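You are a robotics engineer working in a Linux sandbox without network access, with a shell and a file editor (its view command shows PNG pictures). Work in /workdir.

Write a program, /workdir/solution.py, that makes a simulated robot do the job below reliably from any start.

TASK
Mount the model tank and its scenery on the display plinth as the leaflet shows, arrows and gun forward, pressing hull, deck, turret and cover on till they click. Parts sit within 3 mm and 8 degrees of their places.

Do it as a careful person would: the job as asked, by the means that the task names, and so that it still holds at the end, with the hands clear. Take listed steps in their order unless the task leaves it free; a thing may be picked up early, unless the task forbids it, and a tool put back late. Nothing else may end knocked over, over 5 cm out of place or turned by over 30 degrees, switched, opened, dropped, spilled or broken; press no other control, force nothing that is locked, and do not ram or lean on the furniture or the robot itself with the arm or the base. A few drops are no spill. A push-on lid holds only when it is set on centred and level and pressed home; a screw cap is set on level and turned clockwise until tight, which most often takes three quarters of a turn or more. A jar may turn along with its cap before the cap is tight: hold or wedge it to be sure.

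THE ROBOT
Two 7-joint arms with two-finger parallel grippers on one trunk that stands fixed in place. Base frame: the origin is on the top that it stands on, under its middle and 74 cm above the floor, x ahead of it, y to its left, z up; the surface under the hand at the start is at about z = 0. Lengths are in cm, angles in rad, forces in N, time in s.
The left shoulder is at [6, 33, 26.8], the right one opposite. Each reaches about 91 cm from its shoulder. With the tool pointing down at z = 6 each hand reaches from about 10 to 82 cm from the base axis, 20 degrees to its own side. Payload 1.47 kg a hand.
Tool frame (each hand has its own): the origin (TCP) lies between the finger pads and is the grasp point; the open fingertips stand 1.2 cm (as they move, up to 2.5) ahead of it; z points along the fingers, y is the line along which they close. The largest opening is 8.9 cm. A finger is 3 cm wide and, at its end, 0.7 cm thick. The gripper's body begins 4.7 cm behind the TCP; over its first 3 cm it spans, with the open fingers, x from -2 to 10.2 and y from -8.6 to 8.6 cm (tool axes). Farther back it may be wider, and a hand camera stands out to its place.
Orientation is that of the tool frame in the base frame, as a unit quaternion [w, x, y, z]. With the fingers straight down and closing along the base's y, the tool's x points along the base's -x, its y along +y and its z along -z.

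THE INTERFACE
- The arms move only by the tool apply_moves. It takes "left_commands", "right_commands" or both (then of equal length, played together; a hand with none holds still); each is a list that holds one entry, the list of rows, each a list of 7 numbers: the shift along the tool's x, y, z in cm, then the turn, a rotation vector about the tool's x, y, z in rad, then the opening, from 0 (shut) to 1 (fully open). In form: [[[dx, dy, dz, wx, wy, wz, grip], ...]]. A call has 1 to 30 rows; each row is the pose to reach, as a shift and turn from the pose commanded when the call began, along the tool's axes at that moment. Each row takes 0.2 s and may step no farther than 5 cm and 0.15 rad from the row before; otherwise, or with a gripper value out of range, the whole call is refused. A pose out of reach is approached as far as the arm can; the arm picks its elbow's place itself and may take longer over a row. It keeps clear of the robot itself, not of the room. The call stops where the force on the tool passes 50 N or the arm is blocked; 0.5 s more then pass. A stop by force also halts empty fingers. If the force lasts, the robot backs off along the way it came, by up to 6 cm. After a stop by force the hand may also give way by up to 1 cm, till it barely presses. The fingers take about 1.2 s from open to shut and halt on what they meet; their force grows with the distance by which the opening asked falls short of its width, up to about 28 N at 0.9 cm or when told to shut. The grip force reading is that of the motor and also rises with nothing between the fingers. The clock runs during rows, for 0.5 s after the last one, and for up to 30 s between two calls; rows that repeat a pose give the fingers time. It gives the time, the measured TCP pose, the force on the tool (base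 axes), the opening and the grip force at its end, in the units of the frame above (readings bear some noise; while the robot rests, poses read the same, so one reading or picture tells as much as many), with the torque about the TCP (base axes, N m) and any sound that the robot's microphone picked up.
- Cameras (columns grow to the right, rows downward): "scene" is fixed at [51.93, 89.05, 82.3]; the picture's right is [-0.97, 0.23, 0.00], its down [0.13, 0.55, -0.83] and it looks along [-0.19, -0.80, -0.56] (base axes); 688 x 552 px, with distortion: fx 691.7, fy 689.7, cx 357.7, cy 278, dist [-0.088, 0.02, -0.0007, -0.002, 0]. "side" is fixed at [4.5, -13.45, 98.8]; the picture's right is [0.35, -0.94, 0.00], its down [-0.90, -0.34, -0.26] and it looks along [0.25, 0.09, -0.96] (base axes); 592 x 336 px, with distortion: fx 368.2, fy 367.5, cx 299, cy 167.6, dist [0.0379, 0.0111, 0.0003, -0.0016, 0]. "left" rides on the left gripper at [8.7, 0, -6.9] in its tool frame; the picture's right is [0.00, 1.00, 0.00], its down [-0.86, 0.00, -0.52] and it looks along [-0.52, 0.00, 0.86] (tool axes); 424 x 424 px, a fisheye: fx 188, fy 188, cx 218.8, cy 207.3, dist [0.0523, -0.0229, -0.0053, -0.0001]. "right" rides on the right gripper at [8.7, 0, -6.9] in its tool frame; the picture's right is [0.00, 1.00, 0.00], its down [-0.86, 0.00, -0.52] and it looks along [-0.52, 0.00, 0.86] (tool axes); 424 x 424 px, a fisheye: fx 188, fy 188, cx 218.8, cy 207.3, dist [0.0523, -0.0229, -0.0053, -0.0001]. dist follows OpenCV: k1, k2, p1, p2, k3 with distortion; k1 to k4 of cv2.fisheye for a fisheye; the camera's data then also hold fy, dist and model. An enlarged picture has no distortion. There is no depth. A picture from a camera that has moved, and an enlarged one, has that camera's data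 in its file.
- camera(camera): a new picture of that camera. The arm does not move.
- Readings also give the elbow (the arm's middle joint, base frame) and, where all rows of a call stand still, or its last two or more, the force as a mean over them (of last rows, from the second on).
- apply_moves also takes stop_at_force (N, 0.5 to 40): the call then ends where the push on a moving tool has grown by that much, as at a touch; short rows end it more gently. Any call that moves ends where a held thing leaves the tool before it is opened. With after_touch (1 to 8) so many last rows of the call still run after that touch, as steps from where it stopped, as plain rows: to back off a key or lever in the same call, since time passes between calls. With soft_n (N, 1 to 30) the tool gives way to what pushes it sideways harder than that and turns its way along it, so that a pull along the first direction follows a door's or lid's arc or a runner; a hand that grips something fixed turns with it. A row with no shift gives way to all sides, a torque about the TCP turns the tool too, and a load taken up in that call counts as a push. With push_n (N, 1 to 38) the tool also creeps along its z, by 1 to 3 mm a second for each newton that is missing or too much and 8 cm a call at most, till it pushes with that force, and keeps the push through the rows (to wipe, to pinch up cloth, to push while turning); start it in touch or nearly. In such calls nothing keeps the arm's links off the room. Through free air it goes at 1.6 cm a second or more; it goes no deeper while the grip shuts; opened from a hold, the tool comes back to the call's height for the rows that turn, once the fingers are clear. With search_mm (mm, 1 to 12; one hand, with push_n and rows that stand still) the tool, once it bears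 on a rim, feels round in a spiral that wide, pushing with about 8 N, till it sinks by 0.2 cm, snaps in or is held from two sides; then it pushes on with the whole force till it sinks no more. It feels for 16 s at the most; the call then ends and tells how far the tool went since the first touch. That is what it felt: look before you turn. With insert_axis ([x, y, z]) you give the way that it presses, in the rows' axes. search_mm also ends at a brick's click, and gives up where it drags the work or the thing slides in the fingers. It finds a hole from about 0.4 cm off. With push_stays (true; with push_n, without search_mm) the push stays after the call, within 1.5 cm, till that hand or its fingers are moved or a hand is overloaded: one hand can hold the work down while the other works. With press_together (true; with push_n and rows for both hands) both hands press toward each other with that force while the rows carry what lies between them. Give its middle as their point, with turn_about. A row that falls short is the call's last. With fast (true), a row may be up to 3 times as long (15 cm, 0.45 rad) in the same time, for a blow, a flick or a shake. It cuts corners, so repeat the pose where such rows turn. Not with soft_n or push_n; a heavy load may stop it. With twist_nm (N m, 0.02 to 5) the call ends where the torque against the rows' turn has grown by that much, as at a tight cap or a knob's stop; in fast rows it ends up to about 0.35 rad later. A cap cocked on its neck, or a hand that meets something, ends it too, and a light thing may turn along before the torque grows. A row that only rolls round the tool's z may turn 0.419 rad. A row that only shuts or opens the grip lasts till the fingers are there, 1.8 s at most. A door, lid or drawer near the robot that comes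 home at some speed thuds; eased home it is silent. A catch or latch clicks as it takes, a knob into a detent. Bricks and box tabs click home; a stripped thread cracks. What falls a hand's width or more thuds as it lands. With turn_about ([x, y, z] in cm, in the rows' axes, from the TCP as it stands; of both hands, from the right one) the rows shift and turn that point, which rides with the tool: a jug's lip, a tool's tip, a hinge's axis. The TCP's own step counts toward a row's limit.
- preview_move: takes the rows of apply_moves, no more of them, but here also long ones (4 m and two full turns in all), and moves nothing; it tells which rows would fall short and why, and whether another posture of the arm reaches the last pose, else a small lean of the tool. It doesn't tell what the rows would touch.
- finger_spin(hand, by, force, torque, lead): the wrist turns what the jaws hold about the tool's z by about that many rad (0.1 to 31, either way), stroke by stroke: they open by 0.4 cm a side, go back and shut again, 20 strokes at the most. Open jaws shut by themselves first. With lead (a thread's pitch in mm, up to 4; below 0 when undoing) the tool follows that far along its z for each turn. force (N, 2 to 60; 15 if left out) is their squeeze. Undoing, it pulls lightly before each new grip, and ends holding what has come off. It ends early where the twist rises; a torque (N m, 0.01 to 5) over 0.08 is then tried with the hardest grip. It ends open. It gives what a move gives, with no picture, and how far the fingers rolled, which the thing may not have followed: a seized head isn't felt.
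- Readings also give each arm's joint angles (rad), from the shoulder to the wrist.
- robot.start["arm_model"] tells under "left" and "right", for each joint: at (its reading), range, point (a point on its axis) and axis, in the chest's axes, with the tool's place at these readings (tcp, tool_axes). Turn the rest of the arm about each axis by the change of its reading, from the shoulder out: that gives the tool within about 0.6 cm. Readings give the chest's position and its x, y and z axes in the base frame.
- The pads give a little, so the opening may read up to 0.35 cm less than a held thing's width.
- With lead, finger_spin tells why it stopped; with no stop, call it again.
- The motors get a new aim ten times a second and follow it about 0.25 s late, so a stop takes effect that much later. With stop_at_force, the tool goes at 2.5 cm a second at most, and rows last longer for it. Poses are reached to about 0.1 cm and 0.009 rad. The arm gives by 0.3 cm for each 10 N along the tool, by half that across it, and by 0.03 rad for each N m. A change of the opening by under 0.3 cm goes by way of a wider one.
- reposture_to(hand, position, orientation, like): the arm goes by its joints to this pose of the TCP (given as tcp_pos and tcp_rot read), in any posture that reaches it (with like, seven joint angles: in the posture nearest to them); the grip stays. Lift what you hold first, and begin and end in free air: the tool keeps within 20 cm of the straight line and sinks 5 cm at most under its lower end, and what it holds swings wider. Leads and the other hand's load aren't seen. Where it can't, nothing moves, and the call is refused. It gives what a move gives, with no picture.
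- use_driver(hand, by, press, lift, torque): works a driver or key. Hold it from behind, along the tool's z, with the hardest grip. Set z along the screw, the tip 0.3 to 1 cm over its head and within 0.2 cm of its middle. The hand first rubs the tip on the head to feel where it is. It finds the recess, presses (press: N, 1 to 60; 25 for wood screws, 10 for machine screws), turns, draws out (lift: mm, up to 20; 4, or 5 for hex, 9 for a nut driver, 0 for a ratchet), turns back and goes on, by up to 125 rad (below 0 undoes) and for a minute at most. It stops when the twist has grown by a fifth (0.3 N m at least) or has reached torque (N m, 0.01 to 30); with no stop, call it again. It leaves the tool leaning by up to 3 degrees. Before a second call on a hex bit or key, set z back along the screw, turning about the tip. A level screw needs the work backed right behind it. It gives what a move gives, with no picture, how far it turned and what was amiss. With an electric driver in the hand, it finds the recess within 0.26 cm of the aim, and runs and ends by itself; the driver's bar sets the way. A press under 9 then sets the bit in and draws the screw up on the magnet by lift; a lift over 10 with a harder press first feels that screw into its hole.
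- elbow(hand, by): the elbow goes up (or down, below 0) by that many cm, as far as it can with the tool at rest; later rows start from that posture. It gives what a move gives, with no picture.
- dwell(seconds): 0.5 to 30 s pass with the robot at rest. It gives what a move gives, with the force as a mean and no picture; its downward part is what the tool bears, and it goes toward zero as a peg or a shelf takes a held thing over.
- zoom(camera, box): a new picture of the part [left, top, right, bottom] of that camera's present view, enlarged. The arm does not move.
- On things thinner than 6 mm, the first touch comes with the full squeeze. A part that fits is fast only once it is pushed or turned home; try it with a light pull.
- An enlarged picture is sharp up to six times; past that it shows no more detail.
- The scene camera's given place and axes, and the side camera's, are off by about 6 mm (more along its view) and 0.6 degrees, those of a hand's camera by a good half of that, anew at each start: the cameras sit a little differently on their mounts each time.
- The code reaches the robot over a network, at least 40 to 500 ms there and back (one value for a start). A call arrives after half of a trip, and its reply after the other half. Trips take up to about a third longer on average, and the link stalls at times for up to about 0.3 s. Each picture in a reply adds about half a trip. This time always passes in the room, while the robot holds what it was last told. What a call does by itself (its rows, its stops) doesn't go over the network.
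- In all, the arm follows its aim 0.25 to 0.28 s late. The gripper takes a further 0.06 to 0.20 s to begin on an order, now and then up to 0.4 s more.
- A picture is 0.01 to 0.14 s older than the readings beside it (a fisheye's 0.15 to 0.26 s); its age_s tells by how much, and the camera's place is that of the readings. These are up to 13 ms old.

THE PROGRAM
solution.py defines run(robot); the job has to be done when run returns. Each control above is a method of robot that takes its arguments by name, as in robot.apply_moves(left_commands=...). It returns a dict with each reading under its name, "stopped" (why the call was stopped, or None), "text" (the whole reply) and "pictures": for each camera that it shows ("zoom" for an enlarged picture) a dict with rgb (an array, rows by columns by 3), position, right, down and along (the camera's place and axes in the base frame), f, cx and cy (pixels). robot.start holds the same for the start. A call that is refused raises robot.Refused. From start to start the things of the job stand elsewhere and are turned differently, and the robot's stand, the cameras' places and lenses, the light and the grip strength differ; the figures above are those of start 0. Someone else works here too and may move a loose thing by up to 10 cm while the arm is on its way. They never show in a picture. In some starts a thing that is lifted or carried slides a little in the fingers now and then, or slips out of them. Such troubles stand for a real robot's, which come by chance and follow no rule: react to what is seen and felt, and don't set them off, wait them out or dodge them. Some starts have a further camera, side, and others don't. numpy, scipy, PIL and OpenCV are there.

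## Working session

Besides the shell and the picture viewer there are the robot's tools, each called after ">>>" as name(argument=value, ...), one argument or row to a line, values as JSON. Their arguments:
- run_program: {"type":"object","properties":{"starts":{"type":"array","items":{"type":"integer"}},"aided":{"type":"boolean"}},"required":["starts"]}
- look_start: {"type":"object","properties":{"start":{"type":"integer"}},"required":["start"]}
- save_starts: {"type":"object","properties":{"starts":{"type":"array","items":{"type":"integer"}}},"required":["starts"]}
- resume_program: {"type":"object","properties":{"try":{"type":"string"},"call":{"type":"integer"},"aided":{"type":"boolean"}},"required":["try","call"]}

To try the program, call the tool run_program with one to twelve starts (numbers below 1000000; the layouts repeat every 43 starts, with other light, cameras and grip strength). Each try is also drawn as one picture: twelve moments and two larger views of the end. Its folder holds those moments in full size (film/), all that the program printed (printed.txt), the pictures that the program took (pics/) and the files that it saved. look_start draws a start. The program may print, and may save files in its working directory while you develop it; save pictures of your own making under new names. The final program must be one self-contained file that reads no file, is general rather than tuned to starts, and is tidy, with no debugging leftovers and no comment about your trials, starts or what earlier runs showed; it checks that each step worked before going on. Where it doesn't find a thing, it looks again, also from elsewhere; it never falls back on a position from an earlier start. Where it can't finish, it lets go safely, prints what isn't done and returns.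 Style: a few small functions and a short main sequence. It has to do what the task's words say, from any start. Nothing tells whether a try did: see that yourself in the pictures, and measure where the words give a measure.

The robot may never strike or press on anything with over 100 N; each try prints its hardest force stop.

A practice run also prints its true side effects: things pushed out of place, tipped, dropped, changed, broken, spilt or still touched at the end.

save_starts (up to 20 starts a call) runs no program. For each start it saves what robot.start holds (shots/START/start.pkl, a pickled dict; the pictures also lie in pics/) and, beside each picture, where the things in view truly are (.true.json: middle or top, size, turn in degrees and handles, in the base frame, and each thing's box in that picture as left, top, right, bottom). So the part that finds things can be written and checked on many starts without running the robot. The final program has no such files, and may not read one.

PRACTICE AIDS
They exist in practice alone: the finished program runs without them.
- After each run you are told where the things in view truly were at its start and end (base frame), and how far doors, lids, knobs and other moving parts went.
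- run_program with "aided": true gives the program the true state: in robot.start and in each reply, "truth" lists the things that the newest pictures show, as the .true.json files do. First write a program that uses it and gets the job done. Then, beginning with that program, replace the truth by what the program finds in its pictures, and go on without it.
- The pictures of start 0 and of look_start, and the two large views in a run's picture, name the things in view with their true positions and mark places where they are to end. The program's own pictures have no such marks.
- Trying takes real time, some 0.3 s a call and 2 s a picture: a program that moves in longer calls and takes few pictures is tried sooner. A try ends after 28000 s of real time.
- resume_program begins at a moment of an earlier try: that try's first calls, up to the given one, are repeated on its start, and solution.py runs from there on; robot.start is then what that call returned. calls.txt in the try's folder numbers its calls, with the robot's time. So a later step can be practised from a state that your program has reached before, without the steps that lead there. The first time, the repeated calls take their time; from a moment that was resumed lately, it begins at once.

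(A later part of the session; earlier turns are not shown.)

>>> run_program(
  starts=[2,5,9,12,15,18,23,26,31,37],
  aided=true,
)

```text
start 2: the program ran to its end; ended at 1010 s after 427 calls; force stops 0; side effects: none; picture: runs/083_start2/film.png
truly, at the start (base frame, cm): display plinth middle [19.4, -0.6, 1.2], turned -179.0 degrees; miniature brick wall middle [10.5, -21.1, 1.2], turned 31.0 degrees; name plate middle [42.6, -13.5, 1.0], turned 53.0 degrees; miniature fir tree middle [50.0, -14.1, 2.1], turned 50.0 degrees; miniature oil drums middle [37.1, -14.3, 0.9], turned -108.0 degrees; tracked lower hull middle [22.8, -22.6, 0.9], turned 94.0 degrees; model deck middle [37.5, -22.7, 0.5], turned -86.0 degrees; model turret middle [28.6, -11.7, 0.7], turned -30.0 degrees; clear display cover middle [30.8, 21.2, 2.9], turned -67.0 degrees; toy tank carton middle [67.0, 29.1, 15.0], turned -92.0 degrees; display case leaflet middle [64.7, -13.3, 13.3], turned -90.0 degrees; toy tank carton middle [67.0, 29.5, 5.0], turned -89.0 degrees
truly, at the end (base frame, cm): display plinth middle [19.4, -0.8, 1.2], turned 180.0 degrees; miniature brick wall middle [26.6, -2.5, 2.5], turned 180.0 degrees; name plate middle [26.3, 1.0, 2.3], turned 0.0 degrees; miniature fir tree middle [11.3, -2.1, 3.4], turned 47.0 degrees; miniature oil drums middle [11.5, 0.5, 2.2], turned 180.0 degrees; tracked lower hull middle [18.6, -0.8, 2.7], turned 180.0 degrees; model deck middle [18.6, -0.8, 3.8], turned 180.0 degrees; model turret middle [21.7, -0.9, 4.6], turned 179.0 degrees; clear display cover middle [19.4, -0.8, 3.9], turned 180.0 degrees; toy tank carton middle [67.0, 29.1, 15.0], turned -92.0 degrees; commander figure middle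 [45.0, 46.0, 1.7], turned -90.0 degrees
Setback: the wall slipped out of the fingers.
Setback: the hull slipped out of the fingers.
Setback: the deck slipped out of the fingers.
All parts are mounted.

start 5: the program ran to its end; ended at 1070 s after 411 calls; force stops 0; side effects: none; picture: runs/083_start5/film.png
truly, at the start (base frame, cm): display plinth middle [30.7, -9.5, 1.2], turned 40.0 degrees; miniature brick wall middle [39.8, 3.3, 1.2], turned 38.0 degrees; name plate middle [27.6, -28.7, 1.0], turned 94.0 degrees; miniature fir tree middle [46.4, -20.8, 2.1], turned 124.0 degrees; miniature oil drums middle [48.3, 9.1, 0.9], turned 47.0 degrees; tracked lower hull middle [20.5, -25.5, 0.9], turned -75.0 degrees; model deck middle [36.5, -27.7, 0.5], turned -76.0 degrees; model turret middle [47.0, -32.3, 0.7], turned -109.0 degrees; clear display cover middle [27.1, 22.0, 2.9], turned 40.0 degrees; toy tank carton middle [67.0, 29.1, 15.0], turned -92.0 degrees; display case leaflet middle [64.0, -12.9, 13.3], turned -92.0 degrees; toy tank carton middle [67.0, 29.5, 5.0], turned -89.0 degrees; commander figure middle [45.0, 46.0, 1.7], turned -90.0 degrees; turret roof middle [36.5, 45.1, 0.8], turned -84.0 degrees
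truly, at the end (base frame, cm): display plinth middle [30.8, -9.4, 1.2], turned 40.0 degrees; miniature brick wall middle [24.2, -12.7, 2.5], turned 40.0 degrees; name plate middle [26.7, -15.2, 2.3], turned 40.0 degrees; miniature fir tree middle [46.4, -20.8, 2.1], turned 124.0 degrees; miniature oil drums middle [31.4, -4.2, 0.9], turned -153.0 degrees; tracked lower hull middle [20.5, -25.5, 0.9], turned -75.0 degrees; model deck middle [36.5, -27.7, 0.5], turned -76.0 degrees; model turret middle [47.0, -32.3, 0.7], turned -109.0 degrees; clear display cover middle [27.1, 22.0, 2.9], turned 40.0 degrees; toy tank carton middle [67.0, 29.1, 15.0], turned -92.0 degrees; commander figure middle [45.0, 46.0, 1.7], turned -90.0 degrees
Setback: the drums slipped out of the fingers.
Setback: the fingers did not close on the drums.
Setback: the fingers did not close on the drums.
Setback: the fingers did not close on the drums.
Setback: the fingers did not close on the drums.
Setback: the fingers did not close on the drums.
Setback: the fingers did not close on the drums.
Setback: the fingers did not close on the drums.
Setback: the fingers did not close on the drums.
Setback: the fingers did not close on the drums.
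Setback: the fingers did not close on the drums.
Setback: the fingers did not close on the drums.
Setback: the fingers did not close on the drums.
Setback: the fingers did not close on the drums.
Not mounted: drums, tree, hull, deck, turret, cover.

start 9: the program ran to its end; ended at 1411 s after 719 calls; force stops 0; side effects: none; picture: runs/083_start9/film.png
truly, at the start (base frame, cm): display plinth middle [17.6, -6.8, 1.2], turned -2.0 degrees; miniature brick wall middle [35.1, 1.1, 1.2], turned 36.0 degrees; name plate middle [23.3, -16.9, 1.0], turned -103.0 degrees; miniature fir tree middle [27.2, 3.1, 2.1], turned 71.0 degrees; miniature oil drums middle [29.7, -13.8, 0.9], turned -156.0 degrees; tracked lower hull middle [28.5, -27.2, 0.9], turned -77.0 degrees; model deck middle [45.6, -7.4, 0.5], turned 166.0 degrees; model turret middle [44.7, -26.4, 0.7], turned 84.0 degrees; clear display cover middle [28.9, 12.4, 2.9], turned 167.0 degrees; display case leaflet middle [64.2, -8.3, 13.3], turned -92.0 degrees; toy tank carton middle [67.0, 29.1, 15.0], turned -92.0 degrees; toy tank carton middle [67.0, 29.5, 5.0], turned -89.0 degrees
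truly, at the end (base frame, cm): display plinth middle [15.5, -6.7, 1.2], turned 0.0 degrees; miniature brick wall middle [8.3, -5.0, 2.5], turned 0.0 degrees; name plate middle [8.6, -8.5, 2.3], turned 180.0 degrees; miniature fir tree middle [22.6, -4.9, 3.0], turned 81.0 degrees; miniature oil drums middle [23.5, -8.0, 2.2], turned 180.0 degrees; tracked lower hull middle [16.4, -6.7, 2.7], turned 0.0 degrees; model deck middle [16.3, -6.7, 3.8], turned 0.0 degrees; model turret middle [13.3, -6.7, 4.6], turned -1.0 degrees; clear display cover middle [15.5, -6.7, 3.9], turned 180.0 degrees; toy tank carton middle [67.0, 29.1, 15.0], turned -92.0 degrees; commander figure middle [45.0, 46.0, 1.7], turned -90.0 degrees
Setback: the wall slipped out of the fingers.
Setback: the fingers met something on their way down to the wall.
Setback: the hull slipped out of the fingers.
Setback: the deck slipped out of the fingers.
Setback: the deck did not go into its seat.
Setback: the deck did not go into its seat.
All parts are mounted.

start 12: the program ran to its end; ended at 2561 s after 1138 calls; force stops 0; side effects: none; picture: runs/083_start12/film.png
truly, at the start (base frame, cm): display plinth middle [32.5, -25.9, 1.2], turned -89.0 degrees; miniature brick wall middle [48.7, -28.1, 1.2], turned -174.0 degrees; name plate middle [39.3, -43.4, 1.0], turned -60.0 degrees; miniature fir tree middle [21.1, -18.3, 2.1], turned 36.0 degrees; miniature oil drums middle [24.0, 2.6, 0.9], turned 52.0 degrees; tracked lower hull middle [16.6, -46.6, 0.9], turned 23.0 degrees; model deck middle [43.2, -35.0, 0.5], turned 158.0 degrees; model turret middle [29.6, -42.3, 0.7], turned 163.0 degrees; clear display cover middle [35.1, -8.5, 2.9], turned 3.0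 degrees; toy tank carton middle [67.0, 9.1, 15.0], turned -92.0 degrees; display case leaflet middle [63.6, -30.5, 13.3], turned -92.0 degrees; toy tank carton middle [67.0, 9.5, 5.0], turned -89.0 degrees; commander figure middle [45.0, 26.0, 1.7], turned -90.0 degrees; turret roof middle [36.5, 25.1, 0.8], turned -84.0 degrees
truly, at the end (base frame, cm): display plinth middle [34.3, -26.1, 1.2], turned -89.0 degrees; miniature brick wall middle [35.9, -18.8, 2.5], turned 91.0 degrees; name plate middle [32.4, -19.2, 2.3], turned 91.0 degrees; miniature fir tree middle [35.7, -34.1, 3.4], turned 126.0 degrees; miniature oil drums middle [33.1, -34.1, 2.2], turned -89.0 degrees; tracked lower hull middle [26.2, -27.4, 2.1], turned -45.0 degrees; model deck middle [25.3, -28.3, 2.0], turned 136.0 degrees; model turret middle [29.6, -42.3, 0.7], turned 163.0 degrees; clear display cover middle [35.1, -8.5, 2.9], turned 3.0 degrees; toy tank leaflet middle [63.9, 45.5, 13.3], turned -90.0 degrees
Setback: the wall slipped out of the fingers.
Setback: the tree slipped out of the fingers.
Setback: the hull slipped out of the fingers.
Setback: the fingers met something on their way down to the hull.
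Setback: the fingers met something on their way down to the hull.
Setback: the fingers did not close on the hull.
Setback: the fingers did not close on the hull.
Setback: the hull did not show at the expected place.
Setback: the hull did not show at the expected place.
Not mounted: hull, deck, turret, cover.

start 15: the program ran to its end; ended at 1434 s after 664 calls; force stops 0; side effects: none; picture: runs/083_start15/film.png
truly, at the start (base frame, cm): display plinth middle [27.2, -30.2, 1.2], turned -136.0 degrees; miniature brick wall middle [54.3, -64.5, 1.2], turned -58.0 degrees; name plate middle [24.5, -42.6, 1.0], turned 156.0 degrees; miniature fir tree middle [45.7, -41.6, 2.1], turned 162.0 degrees; miniature oil drums middle [39.9, -44.5, 0.9], turned -159.0 degrees; tracked lower hull middle [11.5, -46.6, 0.9], turned 29.0 degrees; model deck middle [38.7, -59.6, 0.5], turned -166.0 degrees; model turret middle [9.5, -63.5, 0.7], turned 9.0 degrees; clear display cover middle [34.0, -11.6, 2.9], turned -163.0 degrees; toy tank carton middle [67.0, -0.9, 15.0], turned -92.0 degrees; turret roof middle [36.5, 15.1, 0.8], turned -84.0 degrees; commander figure middle [45.0, 16.0, 1.7], turned -90.0 degrees; toy turret middle [27.0, 15.1, 1.0], turned -95.0 degrees; toy tank carton middle [67.0, -0.5, 5.0], turned -89.0 degrees
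truly, at the end (base frame, cm): display plinth middle [27.3, -30.3, 1.2], turned -135.0 degrees; miniature brick wall middle [33.7, -26.4, 2.5], turned 45.0 degrees; name plate middle [31.0, -24.2, 2.3], turned -135.0 degrees; miniature fir tree middle [22.5, -36.9, 3.4], turned -43.0 degrees; miniature oil drums middle [20.7, -35.0, 2.2], turned 45.0 degrees; tracked lower hull middle [26.8, -30.9, 2.7], turned -135.0 degrees; model deck middle [26.8, -30.9, 3.8], turned -135.0 degrees; model turret middle [28.9, -28.7, 4.6], turned -135.0 degrees; clear display cover middle [27.3, -30.3, 3.9], turned -135.0 degrees; toy tank leaflet middle [63.9, 35.5, 13.3], turned -90.0 degrees
Setback: the drums slipped out of the fingers.
Setback: the tree slipped out of the fingers.
Setback: the tree slipped out of the fingers.
Setback: the hull slipped out of the fingers.
Setback: the turret slipped out of the fingers.
Setback: the cover slipped out of the fingers.
All parts are mounted.

start 18: the program ran to its end; ended at 884 s after 442 calls; force stops 0; side effects: none; picture: runs/083_start18/film.png
truly, at the start (base frame, cm): display plinth middle [29.2, -6.4, 1.2], turned 167.0 degrees; miniature brick wall middle [42.7, -17.8, 1.2], turned 88.0 degrees; name plate middle [41.7, -27.7, 1.0], turned -136.0 degrees; miniature fir tree middle [45.8, -1.7, 2.1], turned -38.0 degrees; miniature oil drums middle [41.2, -40.5, 0.9], turned -6.0 degrees; tracked lower hull middle [20.5, -30.1, 0.9], turned -14.0 degrees; model deck middle [22.9, -20.7, 0.5], turned 146.0 degrees; model turret middle [35.1, -36.0, 0.7], turned -101.0 degrees; clear display cover middle [28.0, 9.9, 2.9], turned -35.0 degrees; display case leaflet middle [63.6, -14.0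, 13.3], turned -91.0 degrees; toy tank carton middle [67.0, 24.1, 15.0], turned -92.0 degrees; toy tank carton middle [67.0, 24.5, 5.0], turned -89.0 degrees
truly, at the end (base frame, cm): display plinth middle [29.4, -6.7, 1.2], turned 166.0 degrees; miniature brick wall middle [35.9, -10.0, 2.5], turned -14.0 degrees; name plate middle [36.5, -6.6, 2.3], turned 166.0 degrees; miniature fir tree middle [21.2, -6.0, 3.4], turned 176.0 degrees; miniature oil drums middle [21.9, -3.5, 2.2], turned -14.0 degrees; tracked lower hull middle [28.6, -6.5, 2.7], turned 166.0 degrees; model deck middle [28.6, -6.5, 3.8], turned 166.0 degrees; model turret middle [31.6, -7.2, 4.6], turned 166.0 degrees; clear display cover middle [29.4, -6.7, 3.9], turned 166.0 degrees; toy tank leaflet middle [63.9, 60.5, 13.3], turned -90.0 degrees; commander figure middle [45.0, 41.0, 1.7], turned -90.0 degrees
Setback: the tree slipped out of the fingers.
Setback: the hull slipped out of the fingers.
Setback: the deck slipped out of the fingers.
All parts are mounted.

start 23: the program ran to its end; ended at 1464 s after 691 calls; force stops 0; side effects: none; picture: runs/083_start23/film.png
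truly, at the start (base frame, cm): display plinth middle [20.8, -3.7, 1.2], turned 91.0 degrees; miniature brick wall middle [45.7, -15.1, 1.2], turned 144.0 degrees; name plate middle [32.3, -11.4, 1.0], turned -171.0 degrees; miniature fir tree middle [42.2, -3.6, 2.1], turned -149.0 degrees; miniature oil drums middle [13.0, -9.6, 0.9], turned 67.0 degrees; tracked lower hull middle [25.7, -30.2, 0.9], turned 101.0 degrees; model deck middle [34.4, -19.9, 0.5], turned 2.0 degrees; model turret middle [38.8, -29.9, 0.7], turned -25.0 degrees; clear display cover middle [25.8, 18.1, 2.9], turned 150.0 degrees; display case leaflet middle [63.9, -12.5, 13.3], turned -90.0 degrees; toy tank carton middle [67.0, 24.1, 15.0], turned -92.0 degrees; toy tank carton middle [67.0, 24.5, 5.0], turned -89.0 degrees; turret roof middle [36.5, 40.1, 0.8], turned -84.0 degrees; commander figure middle [45.0, 41.0, 1.7], turned -90.0 degrees
truly, at the end (base frame, cm): display plinth middle [20.7, -0.8, 1.2], turned 91.0 degrees; miniature brick wall middle [19.1, -8.0, 2.5], turned -89.0 degrees; name plate middle [22.6, -7.6, 2.3], turned 91.0 degrees; miniature fir tree middle [19.3, 7.3, 3.4], turned 119.0 degrees; miniature oil drums middle [21.9, 7.2, 2.2], turned 91.0 degrees; tracked lower hull middle [20.7, 0.0, 2.7], turned 91.0 degrees; model deck middle [20.7, 0.0, 3.8], turned 91.0 degrees; model turret middle [20.7, -3.0, 4.6], turned 91.0 degrees; clear display cover middle [20.7, -0.8, 3.9], turned 91.0 degrees; toy tank leaflet middle [63.9, 60.5, 13.3], turned -90.0 degrees
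Setback: the wall slipped out of the fingers.
Setback: the fingers met something on their way down to the wall.
Setback: the fingers did not close on the wall.
Setback: the left arm fell short.
Setback: the wall slipped out of the fingers.
Setback: the fingers did not close on the name plate.
Setback: the drums did not show at the expected place.
Setback: the deck slipped out of the fingers.
Setback: the turret slipped out of the fingers.
Setback: the fingers met something on their way down to the turret.
All parts are mounted.

start 26: the program ran to its end; ended at 1420 s after 655 calls; force stops 0; side effects: none; picture: runs/083_start26/film.png
truly, at the start (base frame, cm): display plinth middle [30.4, -12.3, 1.2], turned -90.0 degrees; miniature brick wall middle [23.4, -20.9, 1.2], turned 121.0 degrees; name plate middle [10.7, -22.0, 1.0], turned 85.0 degrees; miniature fir tree middle [38.4, -18.2, 2.1], turned 138.0 degrees; miniature oil drums middle [31.8, 2.8, 0.9], turned 178.0 degrees; tracked lower hull middle [31.2, -30.1, 0.9], turned 70.0 degrees; model deck middle [16.6, -10.8, 0.5], turned 159.0 degrees; model turret middle [46.1, -15.7, 0.7], turned -109.0 degrees; clear display cover middle [29.7, 22.0, 2.9], turned -175.0 degrees; display case leaflet middle [62.3, -5.5, 13.3], turned -89.0 degrees; toy tank carton middle [67.0, 29.1, 15.0], turned -92.0 degrees; toy tank carton middle [67.0, 29.5, 5.0], turned -89.0 degrees; commander figure middle [45.0, 46.0, 1.7], turned -90.0 degrees; turret roof middle [36.6, 45.1, 0.8], turned -84.0 degrees
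truly, at the end (base frame, cm): display plinth middle [30.4, -11.9, 1.2], turned -90.0 degrees; miniature brick wall middle [32.1, -4.7, 2.5], turned -90.0 degrees; name plate middle [28.6, -5.0, 2.3], turned 90.0 degrees; miniature fir tree middle [31.7, -20.0, 3.4], turned 105.0 degrees; miniature oil drums middle [29.1, -19.9, 2.2], turned -90.0 degrees; tracked lower hull middle [30.4, -12.7, 2.7], turned -90.0 degrees; model deck middle [30.4, -12.7, 3.8], turned -90.0 degrees; model turret middle [30.4, -9.7, 4.6], turned -90.0 degrees; clear display cover middle [30.4, -11.9, 3.9], turned -90.0 degrees; toy tank carton middle [67.0, 29.1, 15.0], turned -92.0 degrees; commander figure middle [45.0, 46.0, 1.7], turned -90.0 degrees
Setback: the wall slipped out of the fingers.
Setback: the right arm fell short.
Setback: the right arm fell short.
Setback: the hull slipped out of the fingers.
Setback: the fingers met something on their way down to the hull.
Setback: the fingers met something on their way down to the hull.
Setback: the fingers met something on their way down to the hull.
Setback: the fingers met something on their way down to the hull.
Setback: the fingers met something on their way down to the hull.
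Setback: the fingers met something on their way down to the hull.
Setback: the fingers met something on their way down to the hull.
Setback: the fingers met something on their way down to the hull.
Setback: the deck slipped out of the fingers.
All parts are mounted.

start 31: the program ran to its end; ended at 946 s after 455 calls; force stops 0; side effects: none; picture: runs/083_start31/film.png
truly, at the start (base frame, cm): display plinth middle [32.0, -0.3, 1.2], turned 167.0 degrees; miniature brick wall middle [30.0, -21.2, 1.2], turned 16.0 degrees; name plate middle [38.4, -10.1, 1.0], turned -41.0 degrees; miniature fir tree middle [46.0, 8.4, 2.1], turned -25.0 degrees; miniature oil drums middle [49.0, -10.7, 0.9], turned 123.0 degrees; tracked lower hull middle [21.3, -31.5, 0.9], turned 5.0 degrees; model deck middle [22.2, -10.5, 0.5], turned 173.0 degrees; model turret middle [38.2, -21.8, 0.7], turned -61.0 degrees; clear display cover middle [28.5, 18.3, 2.9], turned 155.0 degrees; toy tank carton middle [67.0, 29.1, 15.0], turned -92.0 degrees; display case leaflet middle [63.0, -4.9, 13.3], turned -90.0 degrees; toy tank carton middle [67.0, 29.5, 5.0], turned -89.0 degrees; commander figure middle [45.0, 46.0, 1.7], turned -90.0 degrees; turret roof middle [36.5, 45.1, 0.8], turned -84.0 degrees; toy turret middle [27.0, 45.1, 1.0], turned -95.0 degrees
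truly, at the end (base frame, cm): display plinth middle [32.3, -0.2, 1.2], turned 166.0 degrees; miniature brick wall middle [38.9, -3.6, 2.5], turned -14.0 degrees; name plate middle [39.5, -0.1, 2.3], turned -14.0 degrees; miniature fir tree middle [24.1, 0.5, 3.4], turned -94.0 degrees; miniature oil drums middle [24.9, 3.0, 2.2], turned -14.0 degrees; tracked lower hull middle [31.5, 0.0, 2.7], turned 166.0 degrees; model deck middle [31.5, 0.0, 3.8], turned 166.0 degrees; model turret middle [34.5, -0.8, 4.6], turned 166.0 degrees; clear display cover middle [32.3, -0.2, 3.9], turned -14.0 degrees; toy tank carton middle [67.0, 29.1, 15.0], turned -92.0 degrees; commander figure middle [45.0, 46.0, 1.7], turned -90.0 degrees
Setback: the wall slipped out of the fingers.
Setback: the drums slipped out of the fingers.
Setback: the hull slipped out of the fingers.
Setback: the deck slipped out of the fingers.
All parts are mounted.

start 37: the program ran to its end; ended at 915 s after 472 calls; force stops 0; side effects: none; picture: runs/083_start37/film.png
truly, at the start (base frame, cm): display plinth middle [26.1, -1.0, 1.2], turned -3.0 degrees; miniature brick wall middle [19.6, 8.2, 1.2], turned -23.0 degrees; name plate middle [29.6, -11.7, 1.0], turned 50.0 degrees; miniature fir tree middle [39.8, -15.4, 2.1], turned -178.0 degrees; miniature oil drums middle [23.9, -9.3, 0.9], turned 28.0 degrees; tracked lower hull middle [16.3, -17.8, 0.9], turned -86.0 degrees; model deck middle [45.0, -17.4, 0.5], turned -94.0 degrees; model turret middle [33.2, -36.5, 0.7], turned -165.0 degrees; clear display cover middle [32.1, 16.3, 2.9], turned -101.0 degrees; display case leaflet middle [60.6, -11.0, 13.3], turned -91.0 degrees; toy tank carton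 middle [67.0, 29.1, 15.0], turned -92.0 degrees; toy tank carton middle [67.0, 29.5, 5.0], turned -89.0 degrees; turret roof middle [36.6, 45.1, 0.8], turned -84.0 degrees
truly, at the end (base frame, cm): display plinth middle [26.3, -1.1, 1.2], turned -2.0 degrees; miniature brick wall middle [19.2, 0.9, 2.5], turned 178.0 degrees; name plate middle [19.3, -2.6, 2.3], turned -2.0 degrees; miniature fir tree middle [34.5, -0.2, 3.4], turned -82.0 degrees; miniature oil drums middle [34.2, -2.7, 2.2], turned -2.0 degrees; tracked lower hull middle [27.1, -1.1, 2.7], turned -2.0 degrees; model deck middle [27.1, -1.1, 3.8], turned -2.0 degrees; model turret middle [24.1, -1.0, 4.6], turned -2.0 degrees; clear display cover middle [26.3, -1.1, 3.9], turned 178.0 degrees; toy tank carton middle [67.0, 29.1, 15.0], turned -92.0 degrees; commander figure middle [45.0, 46.0, 1.7], turned -90.0 degrees
Setback: the tree slipped out of the fingers.
Setback: the deck slipped out of the fingers.
Setback: the turret slipped out of the fingers.
All parts are mounted.
```

```bash
cd /workdir/dev; echo == 5; sed -n '/DROP drums/,$p' ../runs/083_start5/log.txt | grep -v in_seat | cut -c1-175 | head -24; echo == 9;  sed -n '/DROP deck/,$p' ../runs/083_start9/log.txt | grep -E "tree|PRINT|choose|DONE|DRAG|room|PRESSED|inspect" | cut -c1-175 | head -50
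```

```text
== 5
[149] DROP drums 6
[150] PRINT Setback: the drums slipped out of the fingers. 
[161] inspect drums [31. -4.] 0.95  ([31.28, -4.08, 0.99, 21.12], 'up', ([31.3, -4.0, 0.9], -159.0, 180, [0.0, 1.8]))
[162] choose 18 ('right', [31.3, -4.13, 4.32, 0.37, 0.0], [24.08, -2.01, 3.33, 0.79, -0.0], np.float64(1.1))
[165] measure drums 0.87 fit moved 0.00 ([31.28, -4.08, 0.99, 21.12], 'up', ([31.3, -4.0, 0.9], -159.0, 180, [0.0, 1.8]))
[169] PRINT Setback: the fingers did not close on the drums. 
[178] inspect drums [32. -4.] 0.96  ([31.31, -4.07, 1.07, 22.33], 'up', ([31.3, -4.0, 0.9], -159.0, 180, [0.0, 1.8]))
[179] choose 18 ('right', [31.37, -4.04, 4.44, 1.96, -0.0], [24.09, -2.02, 3.37, 0.79, -0.0], np.float64(1.5))
[182] measure drums 0.94 fit moved 0.00 ([31.25, -3.87, 1.07, 22.33], 'up', ([31.3, -4.0, 0.9], -159.0, 180, [0.0, 1.8]))
[186] PRINT Setback: the fingers did not close on the drums. 
[195] inspect drums [32. -5.] 0.95  ([31.26, -3.81, 1.02, 21.28], 'up', ([31.3, -4.0, 0.9], -159.0, 180, [0.0, 1.8]))
[196] choose 18 ('right', [31.25, -3.82, 4.38, -1.2, 0.0], [24.05, -1.98, 3.35, 0.79, 0.0], np.float64(1.7))
[199] measure drums 0.79 fit moved 0.00 ([31.32, -4.01, 1.02, 21.28], 'up', ([31.3, -4.0, 0.9], -159.0, 180, [0.0, 1.8]))
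[203] PRINT Setback: the fingers did not close on the drums. 
[213] inspect drums [31. -4.] 0.95  ([31.24, -4.1, 0.95, 20.08], 'up', ([31.3, -4.0, 0.9], -159.0, 180, [0.0, 1.8]))
[215] choose 18 ('left', [31.26, -4.15, 4.32, 0.35, 0.0], [24.01, -2.01, 3.37, -0.79, 0.0], np.float64(2.0))
[218] measure drums 0.87 fit moved 0.00 ([31.31, -4.1, 0.95, 20.08], 'up', ([31.3, -4.0, 0.9], -159.0, 180, [0.0, 1.8]))
[221] WARN guard [-0.04 -0.03 -0.03] 3 F [0.1, 0.4, 0.0]
[222] PRINT Setback: the fingers did not close on the drums. 
[231] inspect drums [32. -4.] 0.95  ([31.26, -3.99, 0.96, 21.17], 'up', ([31.3, -4.0, 0.9], -159.0, 180, [0.0, 1.8]))
[233] choose 18 ('left', [31.34, -4.18, 4.35, -2.77, 0.0], [24.18, -1.83, 3.39, -0.79, 0.0], np.float64(2.0))
[236] measure drums 0.91 fit moved 0.00 ([31.26, -3.86, 0.96, 21.17], 'up', ([31.3, -4.0, 0.9], -159.0, 180, [0.0, 1.8]))
[240] PRINT Setback: the fingers did not close on the drums. 
[250] inspect drums [31. -5.] 0.94  ([31.27, -3.79, 0.83, 20.04], 'up', ([31.3, -4.0, 0.9], -159.0, 180, [0.0, 1.8]))
== 9
[363] PRINT Setback: the deck slipped out of the fingers. 
[372] inspect deck [ 30. -10.] 0.96  ([29.87, -10.32, 0.0, 70.0], 'up', ([29.8, -10.3, 0.8], 68.0, 16, [-0.2, 1.8]))
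[378] choose 9 None
[378] choose 9 None
[379] choose 40 ('right', [30.55, -9.64, 3.68, 0.79, 0.21], [36.55, -9.64, 3.68, 0.79, 0.21], np.float64(1.3))
[387] DRAGGED [ 35.87 -10.32   0.  ] ([29.9, -10.2, 0.8], 69.0, 15, [-0.2, 1.8])
[394] inspect deck [ 30. -10.] 0.96  ([30.0, -10.2, 0.0, 70.0], 'up', ([29.9, -10.2, 0.8], 69.0, 15, [-0.2, 1.8]))
[394] choose 9 None
[394] choose 9 None
[395] choose 9 ('right', [22.1, -7.04, 2.15, -0.04, 0.0], [22.1, -7.04, 2.15, -0.04, 0.0], np.float64(0.2))
[405] WARN make_room True ([15.2, -6.9, 1.2], -2.0, 0, [0.0, 2.4]) ([29.9, -10.3, 0.5], 69.0, 0, [0.0, 1.0])
[412] inspect plinth [15. -7.] 0.86 LOW ('err', [-0.05, 0.12, 0.0, 2.0])
[418] inspect deck [ 30. -10.] 0.97  ('err', [0.16, -0.05, 0.0, 1.0])
[419] choose 9 ('right', [30.0, -10.17, 2.87, 1.22, 0.0], [16.01, -6.78, 6.14, 0.0, 0.0], np.float64(1.2))
[447] PRESSED deck 0 ('off', [-0.33, -0.68, 0.33, 1.0], 'tilt', 0)
[468] PRESSED deck 0 ('off', [-0.02, -0.87, 0.03, -0.0], 'tilt', 7)
[489] PRESSED deck 0 ('off', [-0.82, -0.9, 0.33, 6.0], 'tilt', 0)
[493] PRINT Setback: the deck did not go into its seat. 
[506] inspect deck [ 30. -10.] 0.97  ('err', [0.01, -0.1, 0.0, 1.0])
[512] WARN in_seat tree 0.56 ('off', [-1.25, 0.34, -0.5, 104.0], 'tilt', 46)
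[528] choose 9 ('left', [30.0, -10.33, 2.87, 1.22, 0.0], [16.32, -6.8, 6.14, -0.03, 0.0], np.float64(2.3))
[555] PRESSED deck 0 ('off', [-0.12, -0.78, 0.23, -0.0], 'tilt', 1)
[576] PRESSED deck 0 ('off', [-0.03, -1.19, 0.03, -1.0], 'tilt', 8)
[597] PRESSED deck 0 ('off', [-0.55, -0.9, 0.33, 1.0], 'tilt', 0)
[601] PRINT Setback: the deck did not go into its seat. 
[614] inspect deck [ 30. -10.] 0.97  ('err', [0.07, 0.03, 0.0, 1.0])
[620] WARN in_seat tree 0.57 ('off', [-1.3, 0.3, -0.5, 104.0], 'tilt', 46)
[621] choose 9 ('right', [30.0, -10.13, 3.13, 1.22, -0.21], [16.46, -6.44, 6.4, 0.0, -0.21], np.float64(2.5))
[643] DONE deck ('off', [-0.05, 0.0, 0.03, 0.0], 'tilt', 0)
[644] choose 9 ('right', [44.17, -23.83, 2.92, 1.48, 0.0], [16.16, -6.56, 6.82, 0.0, 0.0], np.float64(2.9))
[665] DONE turret ('off', [0.07, 0.0, 0.0, 0.0], 'tilt', 0)
[666] choose 9 ('right', [28.46, 12.13, 5.12, -0.26, 0.0], [15.45, -6.61, 6.12, -0.0, 0.0], np.float64(0.3))
[688] DONE cover ('off', [0.0, 0.0, 0.0, 180.0], 'tilt', 0)
[689] PRINT All parts are mounted. 
```

```bash
cd /workdir/dev; echo == 12; sed -n '/DROP hull/,$p' ../runs/083_start12/log.txt | grep -E "MOVED|PRINT|choose.*\(|DONE|DRAG|room|put_down|inspect" | grep -v LOW | cut -c1-165 | head -48
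```

```text
== 12
[380] PRINT Setback: the hull slipped out of the fingers. 
[438] choose 9 ('right', [45.2, -39.21, 2.74, 1.4, -0.21], [17.35, -45.78, 2.74, -0.79, -0.21], np.float64(8.1))
[448] MOVED miniature fir tree [45.1, -39.2, 0.8] -94.0 -> [45.2, -39.1, 1.6] -94.0 99
[454] put_down [ 15.93 -47.21   1.16 135.     0.    99.  ] ([17.4, -45.8, 0.8], 143.0, 99, [-0.9, 2.5])
[462] inspect tree [ 17. -48.] 0.94  ([16.86, -46.48, 0.0, 45.0], 'lying', ([17.4, -45.8, 0.8], 143.0, 99, [-0.9, 2.5]))
[463] choose 9 ('right', [18.42, -44.92, 2.56, -2.36, 1.12], [15.53, -47.81, 2.93, -2.36, -0.61], np.float64(0.7))
[474] MOVED miniature fir tree [17.5, -45.9, 0.8] 144.0 -> [17.5, -45.9, 1.7] 144.0 99
[480] put_down [ 16.86 -46.48   0.   135.     0.     0.  ] ([16.9, -46.4, 2.1], 99.0, 0, [0.0, 4.2])
[489] inspect tree [ 17. -46.] 0.97  ('err', [0.01, -0.15, 0.0, -39.0])
[490] choose 9 ('right', [17.04, -46.36, 3.46, -0.52, -0.21], [34.03, -34.0, 4.76, 0.01, -0.21], np.float64(2.7))
[500] MOVED miniature fir tree [16.8, -46.5, 2.1] 99.0 -> [16.9, -46.4, 3.0] 99.0 1
[514] DONE tree ('off', [0.02, -0.04, 0.0, -145.0], 'tilt', 0)
[522] choose 9 ('right', [27.27, -29.88, 2.98, 1.48, 0.0], [32.69, -26.82, 4.78, -1.56, 0.0], np.float64(8.4))
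[527] PRINT Setback: the fingers met something on their way down to the hull. 
[567] choose 9 ('right', [27.25, -30.11, 2.98, -1.66, 0.0], [32.69, -26.79, 4.78, 1.58, 0.0], np.float64(8.4))
[573] PRINT Setback: the fingers met something on their way down to the hull. 
[622] choose 9 ('right', [32.58, -17.94, 2.15, 1.59, 0.0], [32.58, -17.94, 2.15, 1.59, 0.0], np.float64(0.2))
[630] MOVED display plinth [32.6, -26.0, 1.2] -89.0 -> [34.3, -26.1, 1.2] -89.0 0
[632] WARN make_room True ([34.3, -26.1, 1.2], -89.0, 0, [0.0, 2.4]) ([26.1, -29.8, 2.1], -97.0, 90, [0.0, 4.1])
[639] inspect plinth [ 34. -26.] 0.91  ('err', [-0.12, 0.15, 0.0, -1.0])
[670] choose 9 ('right', [27.13, -29.96, 3.24, 1.48, -0.21], [34.45, -26.83, 5.04, -1.57, -0.21], np.float64(2.3))
[678] MOVED tracked lower hull [26.1, -29.8, 2.1] -97.0 -> [25.5, -29.7, 2.1] -97.0 91
[678] PRINT Setback: the fingers did not close on the hull. 
[727] choose 9 ('right', [26.12, -29.55, 3.24, -1.75, 0.21], [34.42, -26.87, 5.04, 1.58, 0.21], np.float64(2.0))
[736] PRINT Setback: the fingers did not close on the hull. 
[780] choose 18 ('right', [42.31, -34.47, 3.15, -0.33, 0.21], [25.71, -27.54, 3.28, -1.57, 0.21], np.float64(2.4))
[789] MOVED model deck [43.2, -35.1, 0.5] 159.0 -> [43.4, -35.1, 1.4] 159.0 0
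[792] MOVED model deck [43.4, -35.1, 1.4] 159.0 -> [43.5, -35.2, 8.1] 159.0 0
[793] MOVED model deck [43.5, -35.2, 8.1] 159.0 -> [25.5, -27.5, 8.2] 89.0 1
[794] MOVED model deck [25.5, -27.5, 8.2] 89.0 -> [25.6, -27.3, 4.6] 89.0 0
[796] put_down [ 26.15 -27.57   1.05  90.     2.06 -27.49] ([25.4, -29.7, 2.1], -97.0, 90, [0.0, 4.1])
[834] choose 18 ('right', [25.61, -26.98, 3.97, 1.5, 0.0], [25.69, -27.54, 4.11, 0.79, 0.0], np.float64(0.4))
[841] MOVED model deck [25.6, -27.3, 4.6] 89.0 -> [25.6, -27.5, 4.6] 92.0 0
[843] MOVED model deck [25.6, -27.5, 4.6] 92.0 -> [25.6, -27.4, 5.3] 92.0 0
[846] MOVED model deck [25.6, -27.4, 5.3] 92.0 -> [25.7, -27.4, 12.1] 92.0 0
[847] MOVED model deck [25.7, -27.4, 12.1] 92.0 -> [25.4, -27.8, 12.1] 45.0 0
[848] MOVED model deck [25.4, -27.8, 12.1] 45.0 -> [25.4, -27.8, 7.1] 45.0 0
[849] MOVED model deck [25.4, -27.8, 7.1] 45.0 -> [25.4, -27.7, 4.6] 44.0 0
[850] put_down [ 25.72 -27.14   1.7   45.   -18.9   15.23] ([25.4, -29.6, 2.1], -97.0, 90, [0.0, 4.1])
[890] choose 18 ('right', [25.95, -28.47, 4.73, 1.11, 0.0], [25.71, -27.54, 2.93, 1.57, 0.0], np.float64(0.4))
[895] MOVED tracked lower hull [25.4, -29.6, 2.1] -97.0 -> [25.7, -29.7, 2.1] -98.0 90
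[895] MOVED model deck [25.4, -27.7, 4.6] 44.0 -> [24.5, -27.9, 4.2] 50.0 55
[896] MOVED tracked lower hull [25.7, -29.7, 2.1] -98.0 -> [26.3, -29.8, 2.1] -106.0 90
[896] MOVED model deck [24.5, -27.9, 4.2] 50.0 -> [24.7, -28.0, 3.5] 46.0 47
[897] MOVED tracked lower hull [26.3, -29.8, 2.1] -106.0 -> [25.7, -29.3, 2.1] -124.0 91
[897] MOVED model deck [24.7, -28.0, 3.5] 46.0 -> [25.0, -28.0, 3.2] 56.0 91
[899] MOVED tracked lower hull [25.8, -29.3, 2.1] -124.0 -> [25.8, -29.4, 2.8] -124.0 92
[899] MOVED model deck [25.0, -28.0, 3.2] 56.0 -> [25.1, -28.0, 4.0] 56.0 91
```

```bash
cd /workdir/dev; awk -F'[][]' '$2>=395 && $2<=475 || $2>=528 && $2<=550' ../runs/083_start9/log.txt | grep -vE "wiggle|light|choose" | cut -c1-165 | head -50; grep -E "tree" ../runs/083_start9/log.txt | cut -c1-150; cat src/3_vision.py | sed -n '95,200p'
```

```text
[398] measure plinth 0.85 fit moved 0.15 ('err', [-0.05, 0.01, 0.0, 0.01])
[403] MOVED display plinth [18.1, -6.9, 1.2] -2.0 -> [15.2, -6.9, 1.2] -2.0 0
[403] MOVED model deck [29.9, -10.2, 0.8] 69.0 -> [29.9, -10.3, 0.5] 69.0 0
[405] WARN make_room True ([15.2, -6.9, 1.2], -2.0, 0, [0.0, 2.4]) ([29.9, -10.3, 0.5], 69.0, 0, [0.0, 1.0])
[412] inspect plinth [15. -7.] 0.86 LOW ('err', [-0.05, 0.12, 0.0, 2.0])
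[418] inspect deck [ 30. -10.] 0.97  ('err', [0.16, -0.05, 0.0, 1.0])
[422] measure deck 0.97 fit moved 0.15 ('err', [0.15, 0.02, 0.0, -0.26])
[425] measure deck 0.94 fit moved 0.11 ('err', [0.14, -0.04, 0.0, 0.08])
[429] MOVED model deck [30.0, -10.3, 0.5] 69.0 -> [29.9, -10.3, 1.3] 69.0 0
[430] picked w 3.96 27.4 3.34
[432] measure plinth 0.61 fit moved 0.15 ('err', [-0.18, -0.56, 0.0, 0.18])
[435] MOVED model deck [15.8, -7.5, 5.0] -2.0 -> [15.8, -7.6, 4.2] -2.0 0
[435]    touch -0.22 [0.7, 0.7, 0.5] 0 ('off', [-0.23, -0.68, 0.43, -0.0], 'tilt', 0)
[437]    touch 0.26 [0.4, -0.1, 1.6] 0 ('off', [-0.23, -0.58, 0.33, -0.0], 'tilt', 0)
[439]    touch 0.28 [-0.3, -0.8, 0.0] 0 ('off', [-0.23, -0.58, 0.33, -0.0], 'tilt', 0)
[441]    touch 0.28 [0.5, -0.3, 1.1] 0 ('off', [-0.33, -0.68, 0.33, 1.0], 'tilt', 0)
[445]    touch 0.38 [1.4, 0.5, 0.3] 0 ('off', [-0.33, -0.68, 0.33, 1.0], 'tilt', 0)
[447] PRESSED deck 0 ('off', [-0.33, -0.68, 0.33, 1.0], 'tilt', 0)
[453] measure plinth 0.60 fit moved 0.15 ('err', [-0.27, -0.86, 0.0, 0.01])
[456] MOVED model deck [15.9, -7.8, 5.1] -2.0 -> [15.9, -7.8, 4.2] -2.0 0
[456]    touch -0.29 [-0.6, -0.3, -0.7] 0 ('off', [-0.12, -0.88, 0.43, -0.0], 'tilt', 0)
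[458]    touch 0.17 [-0.4, -0.4, 1.3] 0 ('off', [-0.12, -0.88, 0.33, -0.0], 'tilt', 0)
[460]    touch 0.17 [0.1, 0.1, 1.2] 0 ('off', [-0.02, -0.77, 0.23, -0.0], 'tilt', 0)
[462]    touch 0.14 [-0.8, -0.6, 1.6] 0 ('off', [-0.02, -0.87, 0.23, -0.0], 'tilt', 1)
[466]    touch 0.43 [0.7, -0.7, 0.4] 0 ('off', [-0.02, -0.87, 0.33, -0.0], 'tilt', 0)
[468] PRESSED deck 0 ('off', [-0.02, -0.87, 0.03, -0.0], 'tilt', 7)
[474] measure plinth 0.62 fit moved 0.15 ('err', [-0.11, -0.72, 0.0, 6.11])
[530] measure deck 0.96 fit moved 0.11 ('err', [0.14, 0.14, 0.0, -0.25])
[533] measure deck 0.94 fit moved 0.13 ('err', [0.16, 0.11, 0.0, 0.08])
[537] MOVED model deck [29.9, -10.3, 0.5] 69.0 -> [29.8, -10.3, 1.3] 69.0 0
[538] picked w 3.95 27.4 3.33
[540] measure plinth 0.61 fit moved 0.15 ('err', [-0.19, -0.75, 0.0, 0.41])
[543] MOVED model deck [16.0, -7.7, 5.0] -2.0 -> [16.1, -7.7, 4.1] -2.0 0
[543]    touch -0.24 [0.7, -0.6, 0.1] 0 ('off', [-0.12, -0.88, 0.33, -0.0], 'tilt', 0)
[545]    touch 0.35 [0.5, 0.1, 0.2] 0 ('off', [-0.12, -0.88, 0.33, -0.0], 'tilt', 0)
[547]    touch 0.35 [-0.3, 0.2, 0.4] 0 ('off', [-0.12, -0.88, 0.33, -0.0], 'tilt', 0)
[549]    touch 0.30 [-1.3, -0.6, 1.9] 0 ('off', [-0.12, -0.78, 0.33, -0.0], 'tilt', 0)
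[44] inspect tree [26.  3.] 0.97  ('err', [-0.53, 0.45, 0.0, -71.0])
[265] ===== tree t 555.7
[268] measure tree 0.97 fit moved 0.05 ('err', [-0.0, -0.01, 0.0, -74.63])
[271] measure tree 0.96 fit moved 0.02 ('err', [0.01, -0.01, 0.0, -68.72])
[275] MOVED miniature fir tree [27.3, 3.0, 2.1] 71.0 -> [27.2, 3.1, 2.9] 72.0 1
[287] DONE tree ('off', [0.06, 0.09, 0.0, 114.0], 'tilt', 0)
[512] WARN in_seat tree 0.56 ('off', [-1.25, 0.34, -0.5, 104.0], 'tilt', 46)
[620] WARN in_seat tree 0.57 ('off', [-1.3, 0.3, -0.5, 104.0], 'tilt', 46)
def misfit(view, pose, edges):
    points, normals, pixels, distinct = edges
    return ((view.project(moved(pose, points)) - pixels) * normals).sum(1)[distinct]


def shifted(pose, x, y, yaw):
    """The pose slid over the table and turned on the spot."""
    return frame(*(pose[:3, 3] + (x, y, 0)), yaw) @ frame(*-pose[:3, 3]) @ pose


def solve(errors, count, reach):
    """The small amounts that do away with most of the errors; those that are far out count little."""
    def softened(amounts):
        sizes = errors(amounts) / scale
        return np.r_[scale * np.sign(sizes) * np.sqrt(np.log1p(sizes ** 2)), 10 * amounts]

    scale = max(0.7, reach / 4)
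    return least_squares(softened, np.zeros(count), x_scale="jac", max_nfev=15).x


def fit(view, part, pose):
    """The pose near the given one at which the part's outline lies on the picture's edges."""
    pixels_per_cm = view.picture["f"] / norm(pose[:3, 3] - view.eye)
    for reach in np.geomspace(np.clip(0.3 * pixels_per_cm, 6, 16), 3, 4).round():
        edges = nearest_edges(view, part, pose, reach)
        pose = shifted(pose, *solve(lambda x: misfit(view, shifted(pose, *x), edges), 3, reach))
    return pose


def support(view, part, pose):
    """The share of the outline that the picture bears out."""
    edges = nearest_edges(view, part, pose, 4)
    return (abs(misfit(view, pose, edges)) < 2).sum() / len(edges[0])


def fit_mount(views, part, pose):
    """Finds a part's pose together with the mount error that several views of it share."""
    mount_error = views[0].mount_error
    for reach in (24, 14, 8, 5, 3):
        edges = [nearest_edges(view, part, pose, reach) for view in views]
        so_far = mount_error.copy()

        def errors(x):
            mount_error[:] = so_far + x[3:]
            trial = shifted(pose, *x[:3])
            return np.concatenate([*map(misfit, views, [trial] * len(views), edges), mount_error[3:] / 0.005])

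        amounts = solve(errors, 9, reach)
        mount_error[:] = so_far + amounts[3:]
        pose = shifted(pose, *amounts[:3])
    return pose
```

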